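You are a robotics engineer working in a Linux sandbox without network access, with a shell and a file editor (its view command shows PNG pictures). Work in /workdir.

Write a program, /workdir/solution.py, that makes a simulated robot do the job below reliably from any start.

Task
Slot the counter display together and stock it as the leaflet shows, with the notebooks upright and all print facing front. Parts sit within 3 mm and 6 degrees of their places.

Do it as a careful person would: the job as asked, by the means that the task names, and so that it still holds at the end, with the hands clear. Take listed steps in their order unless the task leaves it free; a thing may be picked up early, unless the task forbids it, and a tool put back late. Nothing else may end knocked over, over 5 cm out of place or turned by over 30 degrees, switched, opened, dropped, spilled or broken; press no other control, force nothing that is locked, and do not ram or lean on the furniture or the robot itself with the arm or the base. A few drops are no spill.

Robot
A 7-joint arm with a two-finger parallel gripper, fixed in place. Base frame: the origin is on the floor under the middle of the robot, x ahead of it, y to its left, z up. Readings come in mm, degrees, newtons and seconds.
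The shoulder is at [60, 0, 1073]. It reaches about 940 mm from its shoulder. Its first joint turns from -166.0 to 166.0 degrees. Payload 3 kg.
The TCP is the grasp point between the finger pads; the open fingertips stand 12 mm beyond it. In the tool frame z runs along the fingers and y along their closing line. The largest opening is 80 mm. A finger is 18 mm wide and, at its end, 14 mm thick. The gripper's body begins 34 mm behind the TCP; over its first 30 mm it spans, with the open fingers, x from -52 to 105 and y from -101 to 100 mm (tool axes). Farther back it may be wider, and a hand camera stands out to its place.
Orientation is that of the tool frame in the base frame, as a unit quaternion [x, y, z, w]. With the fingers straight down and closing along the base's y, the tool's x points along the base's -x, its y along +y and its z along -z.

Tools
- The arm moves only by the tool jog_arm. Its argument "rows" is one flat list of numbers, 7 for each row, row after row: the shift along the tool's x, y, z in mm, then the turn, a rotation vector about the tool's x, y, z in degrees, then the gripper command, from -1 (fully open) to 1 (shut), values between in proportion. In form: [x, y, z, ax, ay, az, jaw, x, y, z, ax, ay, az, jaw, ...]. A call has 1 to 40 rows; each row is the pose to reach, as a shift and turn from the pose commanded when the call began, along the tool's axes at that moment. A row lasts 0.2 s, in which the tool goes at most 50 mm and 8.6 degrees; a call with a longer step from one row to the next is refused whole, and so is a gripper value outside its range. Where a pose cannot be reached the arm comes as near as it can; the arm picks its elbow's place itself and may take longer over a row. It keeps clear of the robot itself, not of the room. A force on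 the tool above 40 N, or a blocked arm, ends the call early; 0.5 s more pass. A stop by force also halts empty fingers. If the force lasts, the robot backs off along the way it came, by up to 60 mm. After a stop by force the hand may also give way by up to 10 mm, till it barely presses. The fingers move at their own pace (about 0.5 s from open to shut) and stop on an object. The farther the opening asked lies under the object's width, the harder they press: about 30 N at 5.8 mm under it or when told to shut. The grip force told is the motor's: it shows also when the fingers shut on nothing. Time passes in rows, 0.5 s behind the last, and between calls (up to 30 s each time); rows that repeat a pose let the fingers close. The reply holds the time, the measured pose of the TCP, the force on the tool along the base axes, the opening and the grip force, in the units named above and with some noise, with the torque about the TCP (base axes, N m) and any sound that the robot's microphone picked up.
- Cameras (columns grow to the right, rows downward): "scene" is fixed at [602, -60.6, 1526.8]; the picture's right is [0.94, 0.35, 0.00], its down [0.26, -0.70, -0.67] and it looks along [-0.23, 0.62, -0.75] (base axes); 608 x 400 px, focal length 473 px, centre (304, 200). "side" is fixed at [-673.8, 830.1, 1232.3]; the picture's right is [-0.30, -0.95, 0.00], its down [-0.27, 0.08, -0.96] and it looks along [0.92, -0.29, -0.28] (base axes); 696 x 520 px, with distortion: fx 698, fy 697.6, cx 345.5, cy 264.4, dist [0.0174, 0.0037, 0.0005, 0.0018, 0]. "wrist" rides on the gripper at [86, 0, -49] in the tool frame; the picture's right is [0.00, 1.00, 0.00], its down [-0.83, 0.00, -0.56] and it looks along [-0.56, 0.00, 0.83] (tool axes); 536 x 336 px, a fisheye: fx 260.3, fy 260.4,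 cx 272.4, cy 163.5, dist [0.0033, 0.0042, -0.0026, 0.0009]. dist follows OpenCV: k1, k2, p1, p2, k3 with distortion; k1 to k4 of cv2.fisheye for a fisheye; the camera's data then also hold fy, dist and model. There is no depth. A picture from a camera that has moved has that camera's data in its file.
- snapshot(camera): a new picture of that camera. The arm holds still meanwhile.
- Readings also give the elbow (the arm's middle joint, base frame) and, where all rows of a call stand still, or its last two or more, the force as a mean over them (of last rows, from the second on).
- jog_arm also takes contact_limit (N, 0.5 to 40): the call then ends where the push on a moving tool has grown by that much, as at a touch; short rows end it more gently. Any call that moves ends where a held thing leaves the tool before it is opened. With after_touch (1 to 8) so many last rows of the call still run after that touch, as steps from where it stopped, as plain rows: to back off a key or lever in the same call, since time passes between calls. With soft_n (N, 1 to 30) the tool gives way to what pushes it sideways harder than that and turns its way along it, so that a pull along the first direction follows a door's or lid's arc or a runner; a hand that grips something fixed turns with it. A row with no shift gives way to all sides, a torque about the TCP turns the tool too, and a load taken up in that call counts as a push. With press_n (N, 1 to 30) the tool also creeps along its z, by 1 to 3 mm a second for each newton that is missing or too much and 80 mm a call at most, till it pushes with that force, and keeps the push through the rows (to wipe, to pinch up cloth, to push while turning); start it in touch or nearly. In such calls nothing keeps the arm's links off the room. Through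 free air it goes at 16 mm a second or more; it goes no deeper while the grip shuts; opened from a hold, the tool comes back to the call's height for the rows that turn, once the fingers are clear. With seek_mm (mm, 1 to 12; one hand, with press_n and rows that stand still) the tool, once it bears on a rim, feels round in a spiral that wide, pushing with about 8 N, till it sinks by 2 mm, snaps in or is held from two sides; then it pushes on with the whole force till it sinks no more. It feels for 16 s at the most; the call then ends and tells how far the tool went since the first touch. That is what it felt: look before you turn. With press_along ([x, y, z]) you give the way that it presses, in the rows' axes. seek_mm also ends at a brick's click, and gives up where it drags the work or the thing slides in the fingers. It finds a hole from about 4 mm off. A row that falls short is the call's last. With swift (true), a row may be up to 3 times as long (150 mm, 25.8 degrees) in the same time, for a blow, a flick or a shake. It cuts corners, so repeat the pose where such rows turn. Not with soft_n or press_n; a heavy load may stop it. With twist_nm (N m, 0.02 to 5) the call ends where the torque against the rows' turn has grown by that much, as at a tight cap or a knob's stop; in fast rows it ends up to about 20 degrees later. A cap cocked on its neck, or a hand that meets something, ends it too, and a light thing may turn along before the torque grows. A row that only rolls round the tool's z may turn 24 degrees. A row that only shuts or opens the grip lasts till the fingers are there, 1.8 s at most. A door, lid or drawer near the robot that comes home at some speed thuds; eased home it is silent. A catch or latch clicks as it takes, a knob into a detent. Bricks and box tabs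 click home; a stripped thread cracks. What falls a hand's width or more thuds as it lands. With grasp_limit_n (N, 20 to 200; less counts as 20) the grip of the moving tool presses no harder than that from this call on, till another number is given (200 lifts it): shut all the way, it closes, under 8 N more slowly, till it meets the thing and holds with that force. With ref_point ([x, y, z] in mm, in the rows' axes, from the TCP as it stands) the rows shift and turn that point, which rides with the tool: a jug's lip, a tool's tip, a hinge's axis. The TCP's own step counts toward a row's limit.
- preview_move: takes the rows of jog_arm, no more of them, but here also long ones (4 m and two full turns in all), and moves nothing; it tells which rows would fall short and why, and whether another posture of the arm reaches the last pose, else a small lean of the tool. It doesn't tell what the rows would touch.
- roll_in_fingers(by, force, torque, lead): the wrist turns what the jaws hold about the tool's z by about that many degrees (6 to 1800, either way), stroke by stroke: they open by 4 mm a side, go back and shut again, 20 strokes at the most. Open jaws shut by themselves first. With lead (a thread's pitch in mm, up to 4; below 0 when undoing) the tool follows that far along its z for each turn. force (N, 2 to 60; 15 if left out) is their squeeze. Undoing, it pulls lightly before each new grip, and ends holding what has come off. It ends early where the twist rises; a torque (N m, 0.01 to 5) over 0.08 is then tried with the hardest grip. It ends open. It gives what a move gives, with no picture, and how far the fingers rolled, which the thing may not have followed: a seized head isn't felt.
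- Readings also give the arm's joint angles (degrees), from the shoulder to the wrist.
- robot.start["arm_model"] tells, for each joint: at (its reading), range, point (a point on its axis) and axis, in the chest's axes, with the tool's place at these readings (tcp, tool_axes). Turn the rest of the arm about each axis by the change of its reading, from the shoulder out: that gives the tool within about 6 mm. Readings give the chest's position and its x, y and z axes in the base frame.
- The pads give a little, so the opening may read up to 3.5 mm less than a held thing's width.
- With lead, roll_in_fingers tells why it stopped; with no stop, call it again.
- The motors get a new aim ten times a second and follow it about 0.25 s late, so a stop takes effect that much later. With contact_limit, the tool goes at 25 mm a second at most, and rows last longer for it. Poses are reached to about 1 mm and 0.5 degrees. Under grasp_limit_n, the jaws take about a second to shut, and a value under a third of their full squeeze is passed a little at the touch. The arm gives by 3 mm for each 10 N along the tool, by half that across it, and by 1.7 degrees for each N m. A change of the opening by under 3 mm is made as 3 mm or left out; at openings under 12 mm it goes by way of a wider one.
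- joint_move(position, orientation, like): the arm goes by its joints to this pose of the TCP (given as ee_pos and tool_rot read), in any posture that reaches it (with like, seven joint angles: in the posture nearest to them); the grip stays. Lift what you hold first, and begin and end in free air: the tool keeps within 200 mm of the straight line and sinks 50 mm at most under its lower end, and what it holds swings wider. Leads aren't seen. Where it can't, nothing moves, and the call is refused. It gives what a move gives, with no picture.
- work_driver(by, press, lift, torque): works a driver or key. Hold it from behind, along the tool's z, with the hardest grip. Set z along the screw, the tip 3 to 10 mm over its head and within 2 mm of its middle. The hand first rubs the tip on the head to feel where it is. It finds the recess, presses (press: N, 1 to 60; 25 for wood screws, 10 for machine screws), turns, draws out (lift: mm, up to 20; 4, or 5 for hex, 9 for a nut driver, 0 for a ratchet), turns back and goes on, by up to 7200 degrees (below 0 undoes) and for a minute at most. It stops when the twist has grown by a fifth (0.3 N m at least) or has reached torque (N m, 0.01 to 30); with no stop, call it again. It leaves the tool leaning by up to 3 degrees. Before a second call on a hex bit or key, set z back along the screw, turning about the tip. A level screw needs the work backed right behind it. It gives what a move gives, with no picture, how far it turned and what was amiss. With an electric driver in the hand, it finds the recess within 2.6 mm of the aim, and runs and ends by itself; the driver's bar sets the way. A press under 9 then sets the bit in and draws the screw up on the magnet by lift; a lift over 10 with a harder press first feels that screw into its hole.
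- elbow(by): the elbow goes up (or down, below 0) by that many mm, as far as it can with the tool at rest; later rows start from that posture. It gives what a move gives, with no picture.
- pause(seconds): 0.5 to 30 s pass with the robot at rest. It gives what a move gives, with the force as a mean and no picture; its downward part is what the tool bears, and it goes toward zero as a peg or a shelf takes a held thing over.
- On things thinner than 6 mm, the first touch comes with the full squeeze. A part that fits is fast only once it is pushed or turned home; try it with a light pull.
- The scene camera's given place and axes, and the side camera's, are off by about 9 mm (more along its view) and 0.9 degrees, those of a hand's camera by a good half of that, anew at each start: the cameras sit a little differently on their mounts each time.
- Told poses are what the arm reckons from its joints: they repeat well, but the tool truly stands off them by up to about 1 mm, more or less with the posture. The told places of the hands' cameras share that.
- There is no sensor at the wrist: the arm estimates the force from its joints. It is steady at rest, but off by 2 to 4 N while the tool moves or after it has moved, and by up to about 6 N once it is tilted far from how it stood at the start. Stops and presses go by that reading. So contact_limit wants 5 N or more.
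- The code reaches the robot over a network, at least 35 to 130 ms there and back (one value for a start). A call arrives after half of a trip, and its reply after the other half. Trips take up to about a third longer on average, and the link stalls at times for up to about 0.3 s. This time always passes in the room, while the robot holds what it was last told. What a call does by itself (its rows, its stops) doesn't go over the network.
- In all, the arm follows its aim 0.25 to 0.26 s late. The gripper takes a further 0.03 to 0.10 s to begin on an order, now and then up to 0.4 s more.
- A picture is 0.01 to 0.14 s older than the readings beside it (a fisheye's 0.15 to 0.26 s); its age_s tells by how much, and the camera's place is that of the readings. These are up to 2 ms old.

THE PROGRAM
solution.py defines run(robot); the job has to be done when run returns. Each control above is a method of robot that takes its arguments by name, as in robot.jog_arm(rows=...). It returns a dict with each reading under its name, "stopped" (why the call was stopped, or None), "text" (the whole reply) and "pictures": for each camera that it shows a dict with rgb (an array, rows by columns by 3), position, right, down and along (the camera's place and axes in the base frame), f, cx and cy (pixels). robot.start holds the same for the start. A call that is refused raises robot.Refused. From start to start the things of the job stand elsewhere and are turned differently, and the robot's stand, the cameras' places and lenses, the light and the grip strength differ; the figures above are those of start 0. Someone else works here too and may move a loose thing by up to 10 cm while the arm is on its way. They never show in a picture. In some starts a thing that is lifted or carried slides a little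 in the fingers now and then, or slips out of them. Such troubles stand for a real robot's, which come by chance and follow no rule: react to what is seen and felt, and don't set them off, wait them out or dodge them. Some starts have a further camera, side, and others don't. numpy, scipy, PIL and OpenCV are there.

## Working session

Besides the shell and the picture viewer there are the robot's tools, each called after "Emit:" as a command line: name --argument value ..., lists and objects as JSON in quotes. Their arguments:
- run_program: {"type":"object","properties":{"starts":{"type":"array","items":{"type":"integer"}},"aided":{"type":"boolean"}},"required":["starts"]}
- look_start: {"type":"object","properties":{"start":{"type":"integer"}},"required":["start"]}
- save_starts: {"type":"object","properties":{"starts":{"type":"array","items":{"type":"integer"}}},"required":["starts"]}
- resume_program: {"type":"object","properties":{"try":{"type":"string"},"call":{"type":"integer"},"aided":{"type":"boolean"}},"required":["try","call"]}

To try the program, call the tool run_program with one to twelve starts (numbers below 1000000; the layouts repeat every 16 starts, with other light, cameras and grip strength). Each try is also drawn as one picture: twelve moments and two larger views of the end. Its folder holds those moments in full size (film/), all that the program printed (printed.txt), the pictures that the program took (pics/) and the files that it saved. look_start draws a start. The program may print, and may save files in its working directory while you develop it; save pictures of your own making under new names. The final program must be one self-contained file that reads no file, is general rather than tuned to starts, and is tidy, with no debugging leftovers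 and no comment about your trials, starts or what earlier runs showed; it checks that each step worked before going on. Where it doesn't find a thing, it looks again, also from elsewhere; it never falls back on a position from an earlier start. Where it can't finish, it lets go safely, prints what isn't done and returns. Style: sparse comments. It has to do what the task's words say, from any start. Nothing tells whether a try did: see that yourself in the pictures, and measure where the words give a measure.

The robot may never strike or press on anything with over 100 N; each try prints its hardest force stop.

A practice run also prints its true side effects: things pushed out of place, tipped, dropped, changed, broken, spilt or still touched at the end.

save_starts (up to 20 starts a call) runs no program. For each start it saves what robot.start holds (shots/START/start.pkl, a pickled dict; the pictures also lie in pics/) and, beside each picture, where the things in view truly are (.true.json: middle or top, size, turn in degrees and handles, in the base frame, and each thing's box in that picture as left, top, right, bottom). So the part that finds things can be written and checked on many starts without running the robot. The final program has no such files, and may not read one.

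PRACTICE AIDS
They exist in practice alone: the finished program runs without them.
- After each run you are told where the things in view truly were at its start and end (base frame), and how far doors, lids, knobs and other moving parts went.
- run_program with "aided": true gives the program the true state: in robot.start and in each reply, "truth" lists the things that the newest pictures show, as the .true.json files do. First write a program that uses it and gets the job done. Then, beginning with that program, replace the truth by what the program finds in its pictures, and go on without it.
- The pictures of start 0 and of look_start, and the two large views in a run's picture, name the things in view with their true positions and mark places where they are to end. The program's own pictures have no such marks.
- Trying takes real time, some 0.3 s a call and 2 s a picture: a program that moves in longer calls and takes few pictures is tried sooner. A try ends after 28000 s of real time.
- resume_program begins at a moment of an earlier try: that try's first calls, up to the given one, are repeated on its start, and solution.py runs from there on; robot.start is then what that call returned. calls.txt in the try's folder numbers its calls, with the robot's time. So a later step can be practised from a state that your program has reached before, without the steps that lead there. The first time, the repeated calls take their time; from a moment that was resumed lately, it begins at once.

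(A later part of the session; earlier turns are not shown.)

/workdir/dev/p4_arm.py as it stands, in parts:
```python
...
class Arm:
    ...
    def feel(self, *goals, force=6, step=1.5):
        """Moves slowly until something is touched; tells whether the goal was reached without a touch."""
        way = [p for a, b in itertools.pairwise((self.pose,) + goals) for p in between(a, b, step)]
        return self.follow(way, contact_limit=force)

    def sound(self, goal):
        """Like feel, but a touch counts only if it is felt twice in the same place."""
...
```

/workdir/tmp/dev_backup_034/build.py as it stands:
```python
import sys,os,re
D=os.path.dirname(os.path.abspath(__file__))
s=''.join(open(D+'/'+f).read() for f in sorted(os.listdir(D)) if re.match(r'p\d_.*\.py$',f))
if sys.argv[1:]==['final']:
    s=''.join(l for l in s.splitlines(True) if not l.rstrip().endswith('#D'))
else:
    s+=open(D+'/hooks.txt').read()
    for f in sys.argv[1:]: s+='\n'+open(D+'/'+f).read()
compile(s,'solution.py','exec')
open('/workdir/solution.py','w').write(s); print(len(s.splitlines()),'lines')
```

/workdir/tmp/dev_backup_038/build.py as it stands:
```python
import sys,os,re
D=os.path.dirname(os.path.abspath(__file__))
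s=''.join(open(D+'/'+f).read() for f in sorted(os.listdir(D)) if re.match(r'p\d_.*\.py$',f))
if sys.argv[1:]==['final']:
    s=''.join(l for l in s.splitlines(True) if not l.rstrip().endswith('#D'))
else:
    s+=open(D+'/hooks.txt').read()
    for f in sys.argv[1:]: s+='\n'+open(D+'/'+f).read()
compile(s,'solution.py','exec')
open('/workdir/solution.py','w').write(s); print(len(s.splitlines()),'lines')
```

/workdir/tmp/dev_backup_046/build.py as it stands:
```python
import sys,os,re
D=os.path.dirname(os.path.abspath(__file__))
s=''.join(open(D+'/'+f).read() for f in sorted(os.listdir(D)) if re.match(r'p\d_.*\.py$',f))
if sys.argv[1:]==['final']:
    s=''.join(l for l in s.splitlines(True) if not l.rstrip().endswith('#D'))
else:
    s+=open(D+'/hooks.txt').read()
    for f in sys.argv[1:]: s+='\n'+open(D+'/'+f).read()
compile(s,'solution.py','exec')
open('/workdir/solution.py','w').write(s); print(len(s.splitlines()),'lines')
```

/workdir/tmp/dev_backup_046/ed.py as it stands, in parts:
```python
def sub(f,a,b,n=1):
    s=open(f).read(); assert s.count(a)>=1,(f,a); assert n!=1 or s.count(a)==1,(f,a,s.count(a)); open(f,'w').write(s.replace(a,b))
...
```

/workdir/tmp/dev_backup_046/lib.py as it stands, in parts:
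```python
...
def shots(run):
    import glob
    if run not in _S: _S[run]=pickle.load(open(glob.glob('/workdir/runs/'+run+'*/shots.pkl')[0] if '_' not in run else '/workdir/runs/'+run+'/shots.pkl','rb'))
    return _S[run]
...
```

```bash
cd /workdir/dev && python mkres.py 040_start148 37 && python build.py resume.txt; cat hooks.txt; cat x4.txt
```

```text
resume at call 165
2541 lines


# ================================================================ dev hooks
import pickle, time


def fmt(a):
    if isinstance(a, str) or a is None: return str(a)
    if isinstance(a, (float, np.floating)): return '%.2f' % a
    if isinstance(a, (list, tuple, np.ndarray)): return '[' + ' '.join(fmt(x) for x in a) + ']'
    return str(a)


class Stop(Exception): pass


NOTES, SHOTS, STATE = [], [], {}
LOUD = ("=====", "end", "stop!")


def note(*a):
    line = ' '.join(map(fmt, a))
    NOTES.append(line)
    if a[0] in LOUD and a[0] != "=====": print(STATE.get('part', ''), line)
    if a[0] == "=====": STATE['part'] = a[1]


TRUE_NAMES = {"plinth": "display plinth", "header": "header sign"}


def truth_check(job, truth):
    T = truth['things'] if isinstance(truth, dict) else truth
    out = []
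    for b in job.scene.known():
        name = TRUE_NAMES.get(b.name, "display notebook" if "notebook" in b.name else b.name)
        mine = [t for t in T if t['name'] == name]
        if not mine or b.name == "leaflet" or b.parent is job.scene.hand and job.scene.hand.local is None: continue
        mid = (b.corners.min(0) + b.corners.max(0)) / 2
        if "notebook" in b.name: mid[0] = 0
        c = carry(b.world, mid)
        t = min(mine, key=lambda t: np.linalg.norm(t['centre'] - c))
        d = (t['centre'] - c) @ b.world[:3, :3]
        if len(mine) < (4 if "notebook" in name else 2 if "side" in name else 1) and np.linalg.norm(d) > 40: continue
        key = id(b)
        if np.linalg.norm(d - STATE.get(key, 0)) > 2.5:
            STATE[key] = d
            out.append('%s off %s tilt %s' % (b.name, fmt(d.round(1)), t.get('tilt')))
    if out: note("TRUTH", len(SHOTS) - 1, '; '.join(out))


class Spy:
    def __init__(self, robot):
        self._r, self.start, self.Refused, self.n = robot, robot.start, robot.Refused, 0

    def __getattr__(self, name):
        f = getattr(self._r, name)

        def call(**k):
            r = f(**k)
            self.n += 1
            self.last = r
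            if 'heard' in r['text']: note("heard", self.n, [l for l in r['text'].split('\n') if 'heard' in l])
            return r
        return call


_look, _run = Arm.look, run


def look(self):
    view = _look(self)
    job, r = STATE['job'], self.robot.last
    job.scene.set_hand(view.hand, view.opening)
    bodies = job.scene.bases + job.scene.parts + [job.scene.hand]
    pic = dict(r['pictures']['wrist'])
    pic['rgb'] = cv2.imencode('.png', pic['rgb'])[1]
    SHOTS.append(dict(last_held=self.last_held, mount=self.mount, table=job.scene.table, done=[bodies.index(b) for b in job.done], dragged={bodies.index(b): m for b, m in job.dragged.items()}, jaw=self.jaw, pic=pic, hand=view.hand, opening=view.opening, lens=self.lens.local, truth=r.get('truth'), call=self.robot.n,
                      state=[(bodies.index(b.parent) if b.parent else None, b.local, b.rest) for b in bodies], reading={k: v for k, v in self.reading.items() if k not in ('pictures', 'truth', 'text')}))
    note("look", len(SHOTS) - 1, "call", self.robot.n, "t", self.reading['t'], view.hand[:3, 3])
    if r.get('truth') and STATE.get('part'): truth_check(job, r['truth'])
    return view


Arm.look = look


def run(robot):
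    job = STATE['job'] = Job(Spy(robot))
    t = time.time()
    try:
        job.run()
    finally:
        note("end", job.robot.n, "calls", len(SHOTS), "pictures", job.arm.reading['t'], "s; real", time.time() - t, "cpu", time.process_time())
        open('notes.txt', 'w').write('\n'.join(NOTES) + '\n')
        pickle.dump(SHOTS, open('shots.pkl', 'wb'))
# practice drops during the real job
X_CHANCE, X_HEADER = 0.28, 0.3
_transfer, _close_on, _getattr = Job.transfer, Job.close_on, Spy.__getattr__


def x_transfer(self, step):
    rng = STATE.setdefault('rng', np.random.default_rng(int(abs(self.scene.plinth.local[0, 3]) * 100)))
    seen = STATE.setdefault('seen', set())
    STATE['arm_drop'] = step.part not in seen and rng.random() < (X_HEADER if step.part.name == "header" else X_CHANCE) and int(rng.integers(3, 30))
    seen.add(step.part)
    try:
        _transfer(self, step)
    finally:
        STATE['drop'] = STATE['arm_drop'] = None


def x_close_on(self, part, hold):
    _close_on(self, part, hold)
    STATE['drop'] = STATE.pop('arm_drop', None)


def x_getattr(self, name):
    f = _getattr(self, name)
    if name != 'jog_arm': return f

    def call(**k):
        rows, left = np.reshape(k['rows'], (-1, 7)), STATE.get('drop')
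        if not left or 'contact_limit' in k: return f(**k)
        if left >= len(rows):
            STATE['drop'] = max(left - len(rows), 1)
            return f(**k)
        rows = np.vstack([rows[:left + 2], rows[[min(left + 1, len(rows) - 1)] * 2]])
        rows[left:, 6] = 0.65
        STATE['drop'] = None
        f(rows=rows.ravel().tolist())
        r = f(rows=[0, 0, 0, 0, 0, 0, 1.0] * 3)
        note("X drop", STATE['part'], r['ee_pos'], "shot", len(SHOTS))
        return dict(r, stopped="a held thing left the tool")
    return call


Job.transfer, Job.close_on, Spy.__getattr__ = x_transfer, x_close_on, x_getattr
```

Emit:
resume_program --try "040_start148" --call 165 --aided true

```text
start 148: the program ran to its end; ended at 1607 s after 510 calls; force stops 0; side effects: none; picture: runs/049_start148/film.png
truly, at the start (base frame, mm): display plinth middle [352.0, 520.0, 766.0], turned -138.0 degrees; side board middle [506.0, 305.0, 807.0], turned -53.0 degrees; side board middle [576.0, 213.0, 807.0], turned -53.0 degrees; low cross board middle [82.0, 663.0, 772.0], turned -50.0 degrees; medium cross board middle [125.0, 698.0, 785.0], turned -50.0 degrees; tall cross board middle [171.0, 736.0, 798.0], turned -50.0 degrees; divider middle [585.0, 292.0, 800.0], turned -53.0 degrees; display notebook middle [719.0, 322.0, 811.0], turned -53.0 degrees; display notebook middle [599.0, 374.0, 811.0], turned -53.0 degrees; display notebook middle [667.0, 283.0, 811.0], turned -53.0 degrees; display notebook middle [650.0, 413.0, 811.0], turned -53.0 degrees; header sign middle [218.0, 776.0, 870.0], turned -50.0 degrees; book holder middle [613.0, 313.0, 752.0], turned -53.0 degrees
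truly, at the end (base frame, mm): display plinth middle [390.0, 471.0, 766.0], turned -142.0 degrees; side board middle [453.0, 536.0, 807.0], turned -52.0 degrees; side board middle [310.0, 426.0, 807.0], turned -52.0 degrees; low cross board middle [372.0, 495.0, 786.0], turned -142.0 degrees; medium cross board middle [382.0, 481.0, 799.0], turned 38.0 degrees; tall cross board middle [392.0, 468.0, 812.0], turned -143.0 degrees; divider middle [382.0, 481.0, 834.0], turned -52.0 degrees; display notebook middle [412.0, 515.0, 825.0], turned -143.0 degrees; display notebook middle [340.0, 460.0, 825.0], turned -143.0 degrees; display notebook middle [423.0, 501.0, 855.0], turned -143.0 degrees; display notebook middle [351.0, 447.0, 855.0], turned -143.0 degrees; header sign middle [408.0, 447.0, 870.0], turned -142.0 degrees; board holder middle [176.0, 701.0, 760.0], turned -52.0 degrees
Trying again: the fingers met something at the medium cross board
Trying again: the fingers met something at the medium cross board
Trying again: the fingers met something at the medium cross board
header end 510 calls 121 pictures 1606.90 s; real 1306.66 cpu 222.71
```

```bash
cd /workdir/runs/049_start148 && grep -vE '^(look|track|way|elbow|travel|fit )' notes.txt | head -90
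```

```text
===== medium cross board 351.60
loose 1.44 0.97 [-0.00 0.84 0.54] [147.66 715.52 783.01]
edge [-0.00 -0.47 0.00 0.00 0.00 -0.04] 392.60 135.08
plan push [-0.00 0.84 0.54] [147.66 715.52 783.01] [-17.81 21.60 0.00]
close 0.92
expected 0.93 [1.02 0.21 0.27 -0.37 0.03 -0.31]
plan regrasp [-0.01 0.84 0.55] [129.17 737.91 783.53] 
close 0.91
stop stopped in row 8: the force on the tool changed by as much as was asked; the commanded pose now lies on the row's line, as far along as the tool got [64.20 802.30 797.20] [-1.30 0.60 -1.90]
trouble the fingers met something at the medium cross board
===== medium cross board 485.50
expected 0.93 [0.77 -0.92 0.56 -0.19 -0.18 -0.32]
plan regrasp [-0.00 0.84 0.55] [129.67 739.12 785.06] 
close 0.86
stop stopped in row 8: the force on the tool changed by as much as was asked; the commanded pose now lies on the row's line, as far along as the tool got [65.70 804.60 797.90] [-2.20 -0.30 -2.60]
trouble the fingers met something at the medium cross board
===== medium cross board 533.20
expected 0.92 [1.06 -0.60 1.35 0.05 -0.10 -0.23]
plan regrasp [-0.00 0.84 0.55] [130.33 740.93 785.51] 
close 0.88
stop stopped in row 8: the force on the tool changed by as much as was asked; the commanded pose now lies on the row's line, as far along as the tool got [66.60 806.50 797.70] [-0.60 0.90 -2.00]
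trouble the fingers met something at the medium cross board
===== medium cross board 580.60
expected 0.94 [0.71 -0.79 0.47 -0.26 -0.09 -0.42]
plan push [-0.00 0.84 0.55] [130.49 741.89 784.00] [-17.34 21.98 0.00]
close 0.94
TRUTH 34 tall cross board off [-3.00 -0.10 0.10] tilt 4
expected 0.95 [1.03 -0.30 -0.21 0.11 -0.19 -0.02]
plan push [-0.00 0.84 0.55] [112.60 764.59 785.07] [-17.33 22.00 0.00]
close 0.92
expected 0.95 [1.62 -1.15 -0.85 0.03 -0.11 -0.06]
plan slide [-0.00 0.84 0.55] [94.26 787.76 783.63] [18.65 -23.49 0.00]
close 0.84
slid [85.00 783.30 793.80] [-2.60 -2.60 7.90]
slid [105.60 759.80 788.60] [-3.50 1.60 5.40]
TRUTH 46 board holder off [9.40 9.60 0.00] tilt 0; tall cross board off [9.40 9.20 0.60] tilt 4; header off [8.80 9.60 -0.00] tilt 1
expected 0.48 [1.75 0.27 11.54 0.43 -0.12 -0.20]
loose 1.53 0.95 [-0.00 0.84 0.54] [108.89 785.01 783.13]
plan slide [-0.00 0.84 0.54] [108.89 785.01 783.13] [18.65 -23.50 0.00]
TRUTH 50 board holder off [-0.30 0.20 0.00] tilt 0; tall cross board off [-0.30 -0.10 0.10] tilt 4; header off [-1.00 0.50 -0.70] tilt 1
close 0.84
slid [100.10 780.50 793.70] [-3.10 -1.40 8.00]
slid [119.50 757.40 788.00] [-4.90 1.10 6.80]
TRUTH 52 board holder off [10.60 10.70 0.00] tilt 0; tall cross board off [10.50 10.40 0.70] tilt 4; header off [10.60 10.40 -0.80] tilt 1
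expected 0.48 [1.24 0.29 13.20 -0.16 -0.63 -0.11]
loose 1.54 0.95 [-0.00 0.84 0.55] [124.47 782.51 783.68]
plan slide [-0.00 0.84 0.55] [124.47 782.51 785.18] [18.54 -23.58 0.00]
TRUTH 56 board holder off [-0.90 0.10 0.00] tilt 0; tall cross board off [-1.00 -0.30 0.00] tilt 4; header off [-1.00 0.10 -0.70] tilt 1
close 0.85
slid [116.30 778.90 794.40] [-2.80 -1.40 8.10]
slid [135.10 754.50 788.50] [-4.10 0.60 5.80]
TRUTH 58 board holder off [11.50 9.40 0.00] tilt 0; tall cross board off [12.20 8.40 0.60] tilt 4; header off [12.20 8.80 -0.80] tilt 1
expected 0.49 [-0.15 -0.06 12.52 0.39 -0.22 0.00]
loose 1.51 0.93 [-0.00 0.84 0.54] [140.73 778.39 783.52]
plan regrasp [-0.00 0.84 0.54] [140.73 778.39 783.52] 
TRUTH 62 board holder off [-0.90 0.10 0.00] tilt 0; tall cross board off [-0.40 -0.90 -0.00] tilt 4; header off [-0.90 -0.70 -0.30] tilt 1
close 0.78
taken [-0.47 0.24 -0.41 -0.16 -0.07 -0.08] 30.90 [102.40 66.10 -19.80 66.30 -19.40 32.60 -15.60]
TRUTH 64 medium cross board off [-0.80 -4.00 0.50] tilt 90
down [0.05 5.64 0.13 0.37 -0.20 -0.20] [-0.80 0.70 -0.50]
expected 0.94 [0.62 0.11 0.29 -0.59 -0.23 0.03]
plan scoop [0.00 1.00 0.00] [581.69 49.29 742.00] 
TRUTH 69 medium cross board off [-1.00 -0.00 -0.00] tilt 90
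TRUTH 70 plinth off [-1.10 -2.70 0.00] tilt 0; side board off [-2.50 1.10 -0.00] tilt 0; low cross board off [-0.80 -2.60 -0.00] tilt 0; tall cross board off [-4.70 1.10 0.10] tilt 4; header off [-4.80 1.30 -0.10] tilt 1
close 0.85
scoop [35.00 28.10 -27.60 133.60 91.10 25.10 -208.60] [256.10 90.90 1317.20] [265.81 16.33 1326.58] 509.51
stop stopped in row 16: the held thing left the tool; the commanded pose is now the measured one [580.50 48.10 781.90] [-0.50 -0.90 -0.90]
taken [0.00 -0.17 -0.03 -0.00 0.00 0.00] 31.00 [67.40 49.30 -59.80 130.20 101.80 48.40 -200.10]
choose medium cross board -99 1
choose medium cross board 8.54 1
choose medium cross board 8.54 1
choose medium cross board 8.54 1
choose medium cross board 8.54 0
choose medium cross board 8.54 0
choose medium cross board 8.54 0
choose medium cross board -99 1
choose medium cross board -99 1
choose medium cross board -99 1
choose medium cross board 8.54 0
choose medium cross board 8.54 0
choose medium cross board 8.54 0
choose medium cross board 1.26 1
choose medium cross board 8.54 0
choose medium cross board 8.54 0
choose medium cross board 8.54 1
TRUTH 71 board holder off [-4.70 0.60 0.00] tilt 0; medium cross board off [-1.20 0.30 3.20] tilt 0
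down [0.21 0.24 -3.63 0.03 0.11 -0.05] [1.90 -0.30 2.80]
expected 0.92 [-0.99 -0.59 0.82 -0.09 0.05 -0.13]
choose medium cross board 8.63 1
plan ready None [0.00 -0.00 1.00]
```

View /workdir/runs/049_start148/film.png

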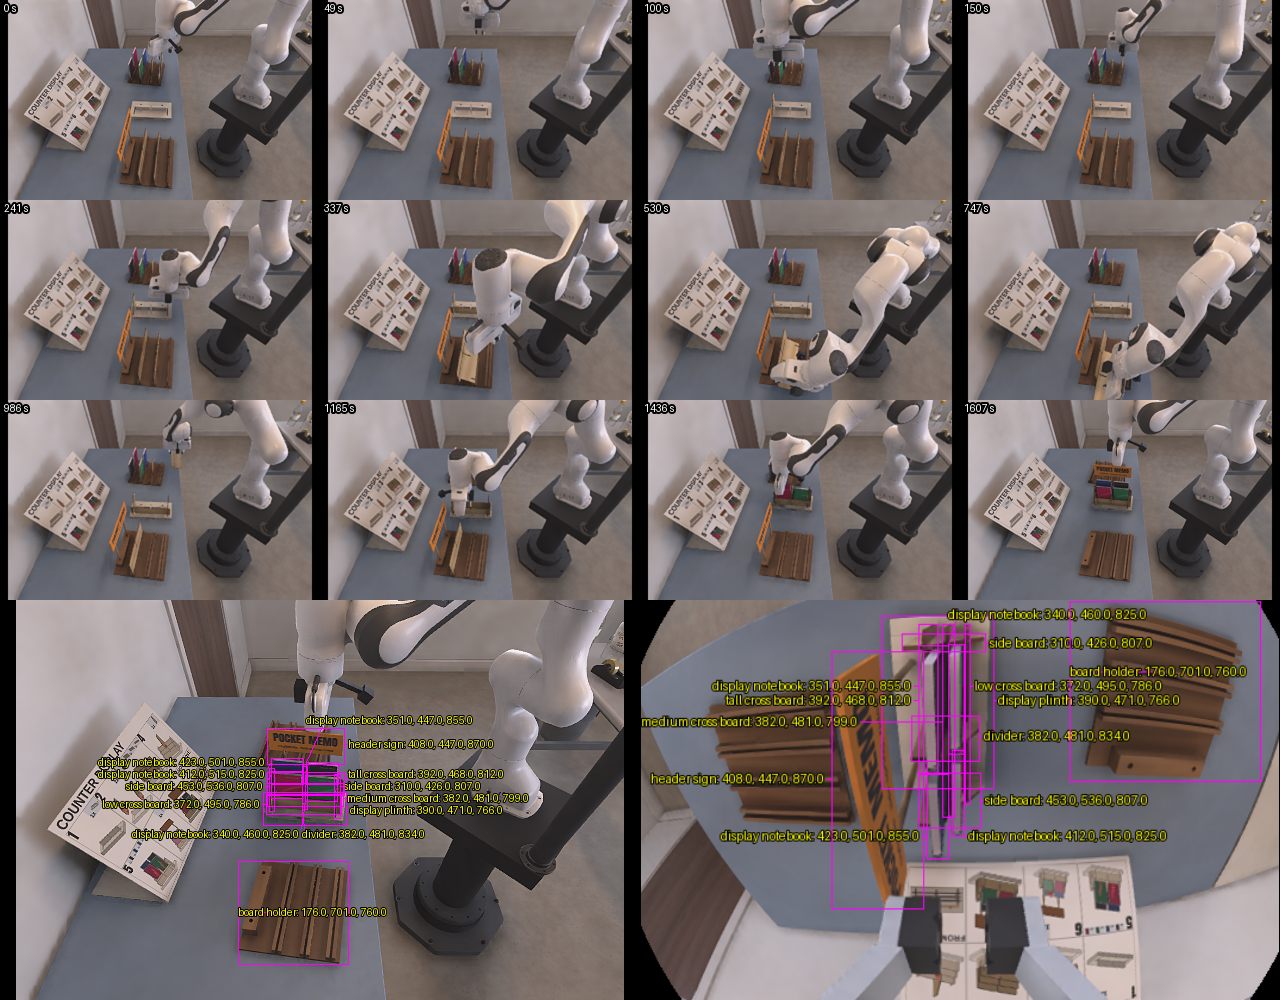

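```bash
cd /workdir/runs/049_start148 && grep -nE '^(look|stop|close|plan|way)' notes.txt | sed -n 8,34p; cat /workdir/dev/strip.py; sed -n 296,318p /workdir/dev/p6_rescue.py; cat /workdir/dev/p4_arm.py
```

```text
17:look 7 call 24 t 403.10 [135.52 576.66 1081.24]
19:plan push [-0.00 0.84 0.54] [147.66 715.52 783.01] [-17.81 21.60 0.00]
21:look 8 call 28 t 420.60 [224.60 583.54 1075.47]
22:way 3 16.90
23:look 9 call 30 t 424.60 [228.42 618.91 829.40]
24:close 0.92
25:look 10 call 36 t 445.20 [46.40 737.38 1044.87]
26:look 11 call 39 t 450.00 [122.48 662.72 1044.91]
27:look 12 call 42 t 454.90 [213.92 722.34 1043.75]
28:look 13 call 45 t 459.60 [139.58 784.05 1045.76]
32:plan regrasp [-0.01 0.84 0.55] [129.17 737.91 783.53] 
34:look 14 call 49 t 477.40 [61.14 798.23 1074.90]
35:way 2 22.13
36:look 15 call 51 t 481.00 [61.42 799.59 803.35]
37:close 0.91
38:stop stopped in row 8: the force on the tool changed by as much as was asked; the commanded pose now lies on the row's line, as far along as the tool got [64.20 802.30 797.20] [-1.30 0.60 -1.90]
41:look 16 call 57 t 493.50 [44.51 738.77 1044.55]
42:look 17 call 60 t 498.30 [121.42 663.03 1044.46]
43:look 18 call 63 t 503.00 [212.54 723.71 1044.76]
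44:look 19 call 66 t 507.80 [139.08 784.73 1046.30]
48:plan regrasp [-0.00 0.84 0.55] [129.67 739.12 785.06] 
50:look 20 call 70 t 525.10 [63.13 800.54 1075.78]
51:way 2 24.18
52:look 21 call 72 t 528.70 [62.67 800.71 804.39]
53:close 0.86
54:stop stopped in row 8: the force on the tool changed by as much as was asked; the commanded pose now lies on the row's line, as far along as the tool got [65.70 804.60 797.90] [-2.20 -0.30 -2.60]
57:look 22 call 78 t 541.10 [45.04 739.96 1044.95]
# strip.py RUN : the first pictures taken after each slip (recognised by shut empty fingers is not possible: give numbers)
import sys,glob,cv2,numpy as np,os
fs=sorted(glob.glob('/workdir/runs/%s/pics/*_wrist.png'%sys.argv[1]),key=lambda f:int(os.path.basename(f).split('_')[0]))
a,b=int(sys.argv[2]),int(sys.argv[3]); ims=[]
for k,f in list(enumerate(fs))[a:b]:
    im=cv2.resize(cv2.imread(f)[::-1,::-1],None,fx=.45,fy=.45,interpolation=cv2.INTER_AREA).copy(); cv2.putText(im,'%d:%s'%(k,os.path.basename(f).split('_')[0]),(3,14),0,.45,(0,255,255),1); ims.append(im)
while len(ims)%6: ims.append(ims[0]*0)
cv2.imwrite('/workdir/tmp/a.png',np.vstack([np.hstack(ims[i:i+6]) for i in range(0,len(ims),6)]))
    def take(self, part, hold):
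        if part.parent:
            return super().take(part, hold)
        arm = self.arm
        arm.grip(self.loose_opening(part, hold))
        views = self.views + [self.come_close(part, part.world @ backed(part, hold))]
        settle(self.scene, views, part, fit_loose(self.scene, views, part, (2, 2, 2, 2, 2, 2), (3, 2, 1)))
        arm.move(part.world @ backed(part, hold), step=10)
        if not arm.feel(part.world @ hold, force=7, step=2) and np.linalg.norm((arm.pose - part.world @ hold)[:3, 3]) > 2:
            arm.move(part.world @ backed(part, hold), step=10)
            raise Trouble(f"the fingers met something at the {part.name}")
        self.close_on(part, hold)

    def homeward(self, part, turn=np.eye(4)):
        holder, rest = self.homes[part]
        if part is self.scene.header:
            return Step(part, holder, rest @ turn, 32, (0, 10), [])
        return Step(part, holder, rest @ turn, 16, (0, -4.4 - part.corners[:, 1].max()), [], "slot")

    def destinations(self, step):
        """Kinds of places for a part, the more useful first: for each, which holds suit it and the places."""
        part = step.part



# ---------------------------------------------------------------- moving

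DOWN = np.diag([-1.0, 1, -1, 1])
STRETCH = 706.0
SLACK = 30.0  # room kept under a carried part, in case it slides down in the fingers
HAND_BOXES = np.array([
    [(-28, -101, -107), (28, 101, -34)],   # body
    [(-55, -25, -85), (-28, 25, -45)],
    [(75, -18, -82), (113, 18, -44)],      # camera
    [(28, -15, -95), (95, 15, -68)],
    [(-48, -90, -165), (48, 90, -107)],    # last link
], float)
FINGER_BOXES = np.array([[(-9, 0, -6), (9, 14, 12)], [(-9, 8, -21), (9, 21, -6)], [(-10, 16, -40), (10, 27, -21)]], float)
FINGERTIP = 12.2


class Trouble(Exception):
    """A step went wrong; it may be tried again."""


class Lost(Exception):
    """A part is beyond help."""


def pointing_down(position, yaw, lean=0.0):
    """A hand pose whose camera looks towards yaw; lean swings the fingers that way."""
    return standing(*position, yaw) @ pose(turn=(0, -lean, 0)) @ DOWN


def coordinates(hand):
    """Azimuth, radius, height, yaw from the azimuth, and tilt: smooth to move in for this arm."""
    axis = np.cross((0, 0, -1), hand[:3, 2])
    tilt = unit(axis) * np.degrees(np.arctan2(np.linalg.norm(axis), -hand[2, 2]))
    yaw, azimuth = heading(pose(turn=-tilt) @ hand @ DOWN), bearing(hand[:3, 3])
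    return np.r_[azimuth, radius(hand[:3, 3]), hand[2, 3], wrap(yaw - azimuth - 45) + 45,
                 carry(standing(0, 0, 0, -yaw), tilt)[:2]]


def from_coordinates(c):
    return standing(*polar(*c[:3]), c[0] + c[3]) @ pose(turn=(c[4], c[5], 0)) @ DOWN


def between(start, goal, step, eased=False):
    """Poses from start (left out) to goal, at most step mm or a fifth as many degrees apart."""
    a, b = coordinates(start), coordinates(goal)
    d = b - a
    length = np.linalg.norm([np.radians(d[0]) * max(a[1], b[1]), d[1], d[2]])
    count = max(1, int(np.ceil(max(length / step, np.linalg.norm([d[0] + d[3], d[4], d[5]]) * 5 / step))))
    speeds = np.r_[0.3, 0.7, np.ones(count - 2), 0.7, 0.3] if eased and count > 2 else np.ones(count)
    return [from_coordinates(a + d * share) for share in np.cumsum(speeds) / speeds.sum()]


def links(hand):
    """Where the flange, wrist and elbow would be with the elbow up."""
    axis = hand[:3, 2]
    flange = hand[:3, 3] - 207 * axis
    forearm = flange - SHOULDER
    for _ in range(3):
        wrist = flange - 88 * unit(forearm - forearm @ axis * axis)
        span, way = np.linalg.norm(wrist - SHOULDER), unit(wrist - SHOULDER)
        along = (327 ** 2 - 393 ** 2 + span ** 2) / (2 * span)
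        elbow = SHOULDER + along * way + np.sqrt(max(327 ** 2 - along ** 2, 0)) * unit((0, 0, 1) - way[2] * way)
        forearm = wrist - elbow
    return flange, wrist, elbow


def in_reach(hand):
    flange, wrist, _ = links(hand)
    x, y, _ = (wrist - flange) @ hand[:3, :3]
    turns = wrap(np.degrees(np.arctan2(y, x)) - 45), coordinates(hand)[3] - 45
    outward = np.degrees(np.arcsin(hand[:2, 2] @ unit((flange - SHOULDER)[:2])))  # the wrist bends back only a little
    return np.linalg.norm(wrist - SHOULDER) < STRETCH and np.abs(turns).max() < 154 and radius(flange) > 190 + 6 * outward


def pulled_in(hand):
    """The pose, drawn towards the robot as far as the arm's length asks."""
    c = coordinates(hand)
    while np.linalg.norm(links(from_coordinates(c))[1] - SHOULDER) > STRETCH - 12 and c[1] > 300:
        c[1] -= 2
    return from_coordinates(c)


def crossing(start, goal):
    """A way through the free air above the things that stays within reach."""
    return [pulled_in(hand) for hand in between(start, goal, 38, eased=True)]


def box_distance(points, lo, hi):
    out = np.maximum(lo - points, points - hi)
    return (np.linalg.norm(out.clip(0), axis=-1) + out.max(-1).clip(None, 0)).min(initial=99)


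def lowest(frame, boxes):
    return frame[2, 3] + (boxes * frame[2, :3]).min(1).sum(1).min()


def finger_clearance(hand, opening, cloud):
    """How far the fingers stay from the points; they may touch the table."""
    points = carry(inverse(hand), cloud[np.linalg.norm(cloud - hand[:3, 3], axis=1) < 120])
    points[:, 1] = np.abs(points[:, 1]) - opening / 2
    tips = np.array([[(-9, -opening / 2 - 14, 0), (9, opening / 2 + 14, FINGERTIP)]])
    return min(box_distance(points[:, None], FINGER_BOXES[:, 0], FINGER_BOXES[:, 1]), 3 * (lowest(hand, tips) - TABLE + 2))


def clearance(hand, cloud, load=None):
    """How far the hand, the wrist and a load (body, pose in the hand) stay from the points and the table."""
    near = cloud[np.linalg.norm(cloud - hand[:3, 3], axis=1) < 380]
    gaps = [box_distance(carry(inverse(hand), near)[:, None], HAND_BOXES[:, 0], HAND_BOXES[:, 1])]
    for a, b in itertools.pairwise(links(hand)):
        along = ((near - a) @ (b - a) / ((b - a) @ (b - a))).clip(0, 1)
        gaps.append(np.linalg.norm(near - a - along[:, None] * (b - a), axis=1).min(initial=999) - 62)
    gaps.append(lowest(hand, HAND_BOXES) - TABLE)
    gaps.append(min(links(hand)[0][2], links(hand)[1][2]) - 62 - TABLE)
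    if load:
        body, local = load
        gaps.append(box_distance(carry(inverse(hand @ local), near), body.corners.min(0) - (0, 0, SLACK), body.corners.max(0)) + 4)
    return min(gaps)


def way_clearance(poses, cloud, load=None, enough=-99):
    least = 99
    for hand in [poses[0]] + [h for a, b in itertools.pairwise(poses) for h in between(a, b, 16)]:
        least = min(least, clearance(hand, cloud, load) if in_reach(hand) else -99)
        if least <= enough:
            break
    return least


def way_out(low, height, cloud, load=None):
    """The clearest way from a pose among the things up to the travelling height, and its clearance."""
    wanted = min(clearance(low, cloud, load) - 1, 18)
    best, best_gap = [low], -99
    sidesteps = [(0, 0)] + [(d, a) for d in (35, 70, 110) for a in range(0, 360, 45)]
    for distance, angle in sidesteps:
        a = np.radians(coordinates(low)[[0, 3]].sum() + angle)
        aside = shifted(low, distance * np.cos(a), distance * np.sin(a))
        top = pulled_in(shifted(aside, z=max(height - low[2, 3], 0)))
        way = [low] + [aside] * (distance > 0) + [top]
        gap = way_clearance(way, cloud, load, best_gap + 3)
        if gap > best_gap + 3:
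            best, best_gap = way, gap
        if best_gap >= wanted:
            break
    return best, best_gap


class Arm:
    def __init__(self, robot):
        self.robot, self.reading = robot, robot.start
        self.lens, self.fix, self.jaw = Lens(), np.eye(4), -1.0
        self.held = self.last_held = None
        self.mount = inverse(self.read_pose()) @ View(robot.start["pictures"]["wrist"], self.lens, None, 0).told

    def read_pose(self):
        m = pose(self.reading["ee_pos"])
        m[:3, :3] = Rotation.from_quat(self.reading["tool_rot"]).as_matrix()
        return m

    @property
    def pose(self):
        """The hand's pose, made to agree with the camera's in the last picture."""
        return self.read_pose() @ self.fix

    @property
    def opening(self):
        return self.reading["opening"]

    def order(self, control, **arguments):
        try:
            self.reading = control(**arguments)
        except self.robot.Refused as refusal:
            raise Trouble(f"a move was refused: {refusal}") from None

    def look(self):
        view = View(self.robot.snapshot(camera="wrist")["pictures"]["wrist"], self.lens, None, self.opening)
        view.hand, view.read = view.told @ inverse(self.mount), self.read_pose()
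        self.fix = inverse(view.read) @ view.hand
        return view

    def follow(self, poses, openings=(), **options):
        """Runs through the poses, the last of them with the given openings; tells whether nothing stopped the arm."""
        jaws = [self.jaw] * (len(poses) - len(openings)) + [1 - opening / 40 for opening in openings]
        while poses:
            here = self.pose
            turned = [abs((coordinates(p) - coordinates(here))[[0, 3]].sum()) > 150 for p in poses[:39]]
            count = turned.index(True) if any(turned) else len(turned)
            rows = [np.r_[twist(inverse(here) @ p), jaw] for p, jaw in zip(poses[:count], jaws)]
            self.jaw, poses, jaws = jaws[count - 1], poses[count:], jaws[count:]
            self.order(self.robot.jog_arm, rows=np.ravel(rows + rows[-1:]).tolist(), **options)
            stopped = self.reading["stopped"]
            if self.held and "left the tool" in (stopped or ""):
                self.grip(0)
            if self.held and self.opening < 1.5:
                part, self.held = self.held, None
                self.last_held = self.pose @ part.local
                part.put(None, None)
                raise Trouble(f"the {part.name} has slipped out of the fingers")
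            if stopped or "out of reach" in self.reading["text"]:
                note("stop", stopped or "out of reach", self.reading["ee_pos"], self.reading["wrist_force"])  #D
                return False
        return True

    def sweep(self, poses):
        if self.follow(poses):
            return
        if self.reading["stopped"]:
            raise Trouble(self.reading["stopped"])
        self.raise_elbow()
        raise Trouble("the arm fell short")

    def move(self, *goals, step=40):
        self.sweep([p for a, b in itertools.pairwise((self.pose,) + goals) for p in between(a, b, step, eased=True)])

    def feel(self, *goals, force=6, step=1.5):
        """Moves slowly until something is touched; tells whether the goal was reached without a touch."""
        way = [p for a, b in itertools.pairwise((self.pose,) + goals) for p in between(a, b, step)]
        return self.follow(way, contact_limit=force)

    def sound(self, goal):
        """Like feel, but a touch counts only if it is felt twice in the same place."""
        last = self.pose + np.inf
        while not self.feel(goal):
            if np.linalg.norm((self.pose - last)[:3, 3]) < 1.5:
                return False
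            last = self.pose
        return True

    def raise_elbow(self):
        if abs(self.reading["joint angles"][2]) > 35:
            self.order(self.robot.elbow, by=300)
            note("elbow", self.reading["joint angles"])  #D

    def grip(self, opening):
        self.jaw = 1 - min(opening, 80) / 40
        self.order(self.robot.jog_arm, rows=[0, 0, 0, 0, 0, 0, self.jaw] * 3)
```

```bash
cd /workdir/dev && cat show.py; python - <<'E'
from lib import *
S=shots('049_start148')
ims=[]
for k in (9,15,21,13):
    im=cv2.imdecode(S[k]['pic']['rgb'],1)[...,::-1]
    ims.append(cv2.resize(im,None,fx=1.3,fy=1.3))
cv2.imwrite('/workdir/tmp/a.png',np.vstack([np.hstack(ims[:2]),np.hstack(ims[2:])]))
for k in (15,21):
    print(S[k]['hand'].round(2),S[k]['opening'],S[k]['reading'])
E
sed -n 50,60p /workdir/runs/049_start148/calls.txt | cut -c1-200; grep -n "" /workdir/runs/049_start148/calls.txt | sed -n 214,224p | cut -c1-250
```

```text
# show.py RUN i[,i..] [raw] : pictures with the model's edges
from lib import *
import lib; lib.DEBUG=False
run=sys.argv[1]; ims=[]; ii=[int(i) for i in sys.argv[2].split(',')]; k=3 if len(ii)==1 else 2 if len(ii)<5 else 1
for i in ii:
    sc,v=replay(run,i)
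    if 'fit' in sys.argv:
        b=min([b for b in sc.bases[:3] if b.local is not None],key=lambda b:np.linalg.norm(b.world[:2,3]-v.hand[:2,3])); refine(sc,[v],{b:FLAT})
    e=None if 'raw' in sys.argv else Edges(sc,v,[b for b in sc.known() if b is not sc.hand],3)
    im=draw(v,e,k); cv2.putText(im,str(i),(5,20),0,.7,(0,255,255),2); ims.append(im)
montage(ims,1 if len(ii)==1 else 2 if len(ii)<5 else 3)
[[  0.64  -0.64   0.42  61.42]
 [ -0.77  -0.54   0.34 799.59]
 [  0.01  -0.55  -0.84 803.35]
 [  0.     0.     0.     1.  ]] 80.0 {'stopped': None, 't': 481.0, 'ee_pos': [60.8, 799.6, 803.6], 'tool_rot': [0.867, -0.408, 0.123, -0.257], 'wrist_force': [-1.5, 1.9, -1.6], 'ft_torque': [-0.26, -0.31, -0.15], 'opening': 80.0, 'grasp_force': 0.1, 'joint angles': [102.3, 60.1, -13.6, 72.6, -29.9, 33.4, -9.1], 'elbow': [12.0, 311.1, 1161.0], "joints allow a turn about the tool's z of": [160.0, -210.0], 'chest position': [-0.0, -0.0, 1073.1], 'chest axes': [[1.0, 0.0, 0.0], [0.0, 1.0, 0.0], [0.0, 0.0, 1.0]]}
[[  0.63  -0.65   0.43  62.67]
 [ -0.77  -0.53   0.34 800.71]
 [  0.    -0.55  -0.84 804.39]
 [  0.     0.     0.     1.  ]] 80.0 {'stopped': None, 't': 528.7, 'ee_pos': [61.9, 800.8, 804.7], 'tool_rot': [0.866, -0.411, 0.123, -0.258], 'wrist_force': [-0.3, 0.6, -1.0], 'ft_torque': [-0.22, -0.03, 0.01], 'opening': 80.0, 'grasp_force': 0.2, 'joint angles': [104.3, 60.6, -16.5, 72.6, -26.2, 32.6, -10.7], 'elbow': [4.9, 310.0, 1158.9], "joints allow a turn about the tool's z of": [160.0, -210.0], 'chest position': [-0.0, -0.0, 1073.1], 'chest axes': [[1.0, 0.0, 0.0], [0.0, 1.0, 0.0], [0.0, 0.0, 1.0]]}
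50 108.4 s jog_arm
51 112.6 s jog_arm
52 113.9 s jog_arm
53 116.5 s jog_arm
54 118.1 s jog_arm
55 121.6 s jog_arm
56 121.7 s snapshot
57 123.2 s jog_arm
58 123.2 s snapshot
59 124.3 s jog_arm
60 130.2 s jog_arm
214:214 477.4 s snapshot
215:215 481.0 s jog_arm
216:216 481.1 s snapshot
217:217 482.3 s jog_arm
218:218 484.6 s jog_arm
219:219 485.5 s jog_arm
220:220 488.7 s jog_arm
221:221 493.5 s jog_arm
222:222 493.5 s snapshot
223:223 494.7 s jog_arm
224:224 498.3 s jog_arm
```

View /workdir/tmp/a.png

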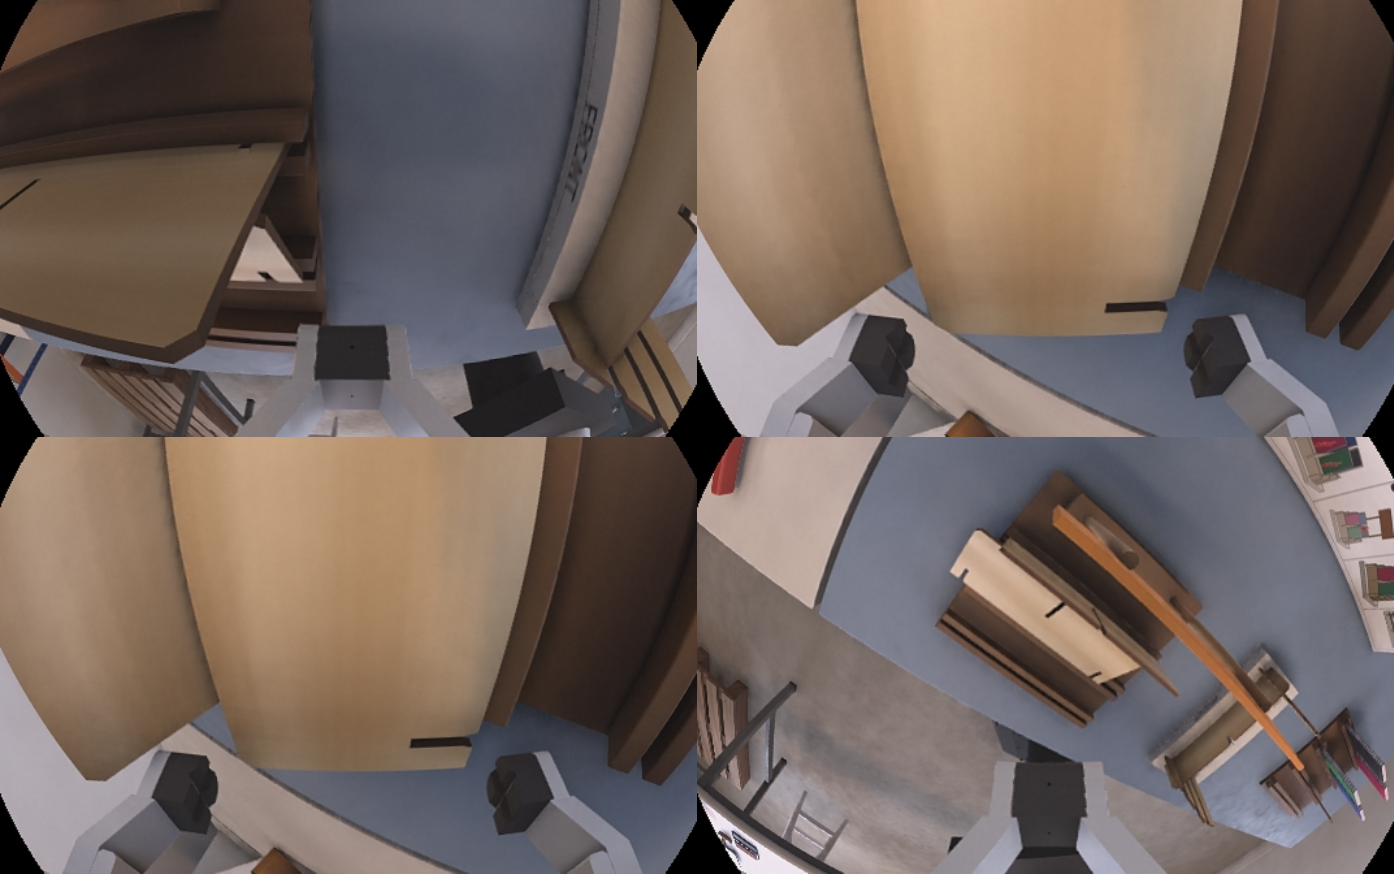

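```bash
cd /workdir/dev && cat ed.py && python - <<'E'
from ed import *
sub('p6_rescue.py','if not arm.feel(part.world @ hold, force=7, step=2) and np.linalg.norm','if not arm.sound(part.world @ hold) and np.linalg.norm')
E
sed -n 500,622p p5_job.py; python mkres.py 049_start148 13
```

```text
def sub(f,a,b,n=1):
    s=open(f).read(); assert s.count(a)>=1,(f,a); assert n!=1 or s.count(a)==1,(f,a,s.count(a)); open(f,'w').write(s.replace(a,b))
def swap(f,start,end,new):
    s=open(f).read(); a=s.index(start); b=s.index(end,a) if end else len(s); open(f,'w').write(s[:a]+new+s[b:])

    def stand_up(self, step):
        """The sign's weight tips the header forward unless its feet touch the front of their holes.

        Rocking it back between loose fingers levers them there; it is then eased upright.
        """
        header = step.part

        def room(hold):
            upright = inverse(header.local) @ header.rest
            return min(5, *(self.reach_clearance(header, upright @ shifted(hold, y=y)) for y in (-5, ROCK)))

        for tries_left in range(4, -1, -1):
            if abs(offset(header)[3]) < 1:
                return
            hold = max(step.grasps, key=room)
            note("rock", room(hold), twist(hold))  #D
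            if room(hold) < 0 or not tries_left:
                return print("The header leans a little in its holes.")
            self.enclose(header, hold)
            header.local = header.rest
            self.arm.grip(7)
            self.arm.move(header.world @ shifted(hold, y=ROCK), header.world @ hold, step=2)
            self.withdraw(header, hold)
            self.confirm(step)

    def handle(self, base, goal):
        """The hold, on the plinth's riser or a holder's rails, with most room for sliding it to goal; and that room."""
        if base is self.scene.plinth:
            holds = [grasp(x * side, 42, side, -4.5) for x in (-20, 20) for side in (1, -1)]
        else:
            holds = [grasp(x, 23, side, y) for y in (-90, -35) for x in (0, -70, 70) for side in (1, -1)]
        start, gaps = base.local, np.full(len(holds), 10.0)
        for base.local in (goal, start):
            cloud = self.cloud()
            for k, hold in enumerate(holds):
                hand = base.world @ hold
                gaps[k] = min(gaps[k], way_clearance([hand, shifted(hand, z=40)], cloud, enough=0))
                if gaps[k] > 0:
                    gaps[k] = min(gaps[k], way_out(shifted(hand, z=40), self.height(), cloud)[1])
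        return holds[gaps.argmax()], gaps.max()

    def drag(self, base, goal):
        """Slides the plinth or a holder over the table."""
        arm, width = self.arm, 10 if base is self.scene.plinth else 21
        hold, gap = self.handle(base, goal)
        note("drag", base.name, (goal - base.local)[:2, 3], twist(hold), gap)  #D
        if gap < 1:
            raise Trouble(f"there is no room to move the {base.name}")
        arm.grip(width + 15)
        self.approach(base, shifted(hold, z=40))
        self.look_closely(base)
        arm.move(base.world @ shifted(hold, z=26), step=10)
        try:
            if not arm.feel(base.world @ hold, force=7, step=3):
                raise Trouble(f"the fingers met something at the {base.name}")
            arm.grip(0)
            if not -4 < arm.opening - width < 2:
                raise Trouble(f"the {base.name} was missed")
            self.dragged.setdefault(base, base.local)
            hold = inverse(base.world) @ arm.pose
            arm.feel(goal @ hold, force=20, step=4)
            moved = arm.pose @ inverse(hold)
            base.local = standing(*moved[:2, 3], TABLE, heading(moved))
            note("drag", arm.reading["stopped"], arm.reading["wrist_force"], arm.opening)  #D
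        finally:
            arm.grip(width + 15)
            arm.move(shifted(arm.pose, z=40), step=10)

    def may_slide(self, base, goal):
        others = np.vstack([carry(b.world, b.skin) for b in self.scene.others(base)])
        others = others[others[:, 2] < TABLE + 140] * (1, 1, 0)
        size = base.corners.max(0) * (1, 1, 0) + (0, 0, 50)
        gaps = [box_distance(carry(inverse(base.local + (goal - base.local) * share), others) * (1, 1, 0), -size, size)
                for share in (0, 0.3, 0.6, 1)]
        return min(gaps[1:]) > min(gaps[0], 6) and table_margin(self.scene.table, goal[:3, 3]) > 50

    def helpful_move(self, moves, works):
        """The first of the slides (thing, distance, turn from the way to the robot) after which works() holds."""
        for base, distance, turn in moves:
            start, a = base.local, np.radians(bearing(base.local[:3, 3]) + turn)
            short, goal = (shifted(start, -d * np.cos(a), -d * np.sin(a)) for d in (distance - 5, distance))
            free = self.may_slide(base, goal)
            for base.local in (short, goal):
                free = free and (base is not self.scene.plinth or self.leaves_room()) and works()
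            base.local = start
            if free and self.handle(base, goal)[1] > 2:
                return base, goal

    def make_room(self, plan, step):
        """Gives what plan finds for the step, first sliding something out of the way or nearer if need be."""
        straighten(step.part)
        moves = list(itertools.product(filter(None, [step.part.parent]), range(25, 146, 20), (0, 25, -25, 50, -50)))
        moves += itertools.product(self.scene.bases[:3], (25, 45, 70, 95, 120), range(0, 360, 30))
        moves.sort(key=lambda move: move[1] + 30 * (abs(wrap(move[2])) > 50))
        gap, *found = plan(step)
        move = gap < 1.5 and self.helpful_move(moves, lambda: plan(step)[0] > 1.5)
        if move:
            self.drag(*move)
            gap, *found = plan(step)
        if gap < 0:
            raise Trouble(f"there is no room to move the {step.part.name}")
        return found

    def leaves_room(self):
        """Whether the arm reaches all places in the display."""
        return all(any(in_reach(step.base.world @ step.seat @ pose((0, 0, z)) @ turn @ hold)
                       for hold in step.grasps for turn in step.turns)
                   for step in self.steps if step.part not in self.done for z in (0, step.hover[2]))

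    def transfer(self, step):
        self.take(step.part, *self.make_room(self.choose, step))
        self.arm.move(shifted(self.arm.pose, z=self.lift_for(step.part)), step=8)
        self.place(step)

    def draw_out(self, step):
        """Pulls the board under the header's sign along its groove, holding it aslant by an end."""
        board, holder = step.part, step.part.parent
        hold, goal = self.make_room(self.choose_pull, step)
        start = board.local
        self.take(board, hold)
        self.arm.feel(pose(holder.world[:3, :3] @ (goal - start)[:3, 3]) @ self.arm.pose, force=12, step=4)
        self.release(holder, standing(self.foot(holder.world)[0], start[1, 3], 8))
resume at call 44
```

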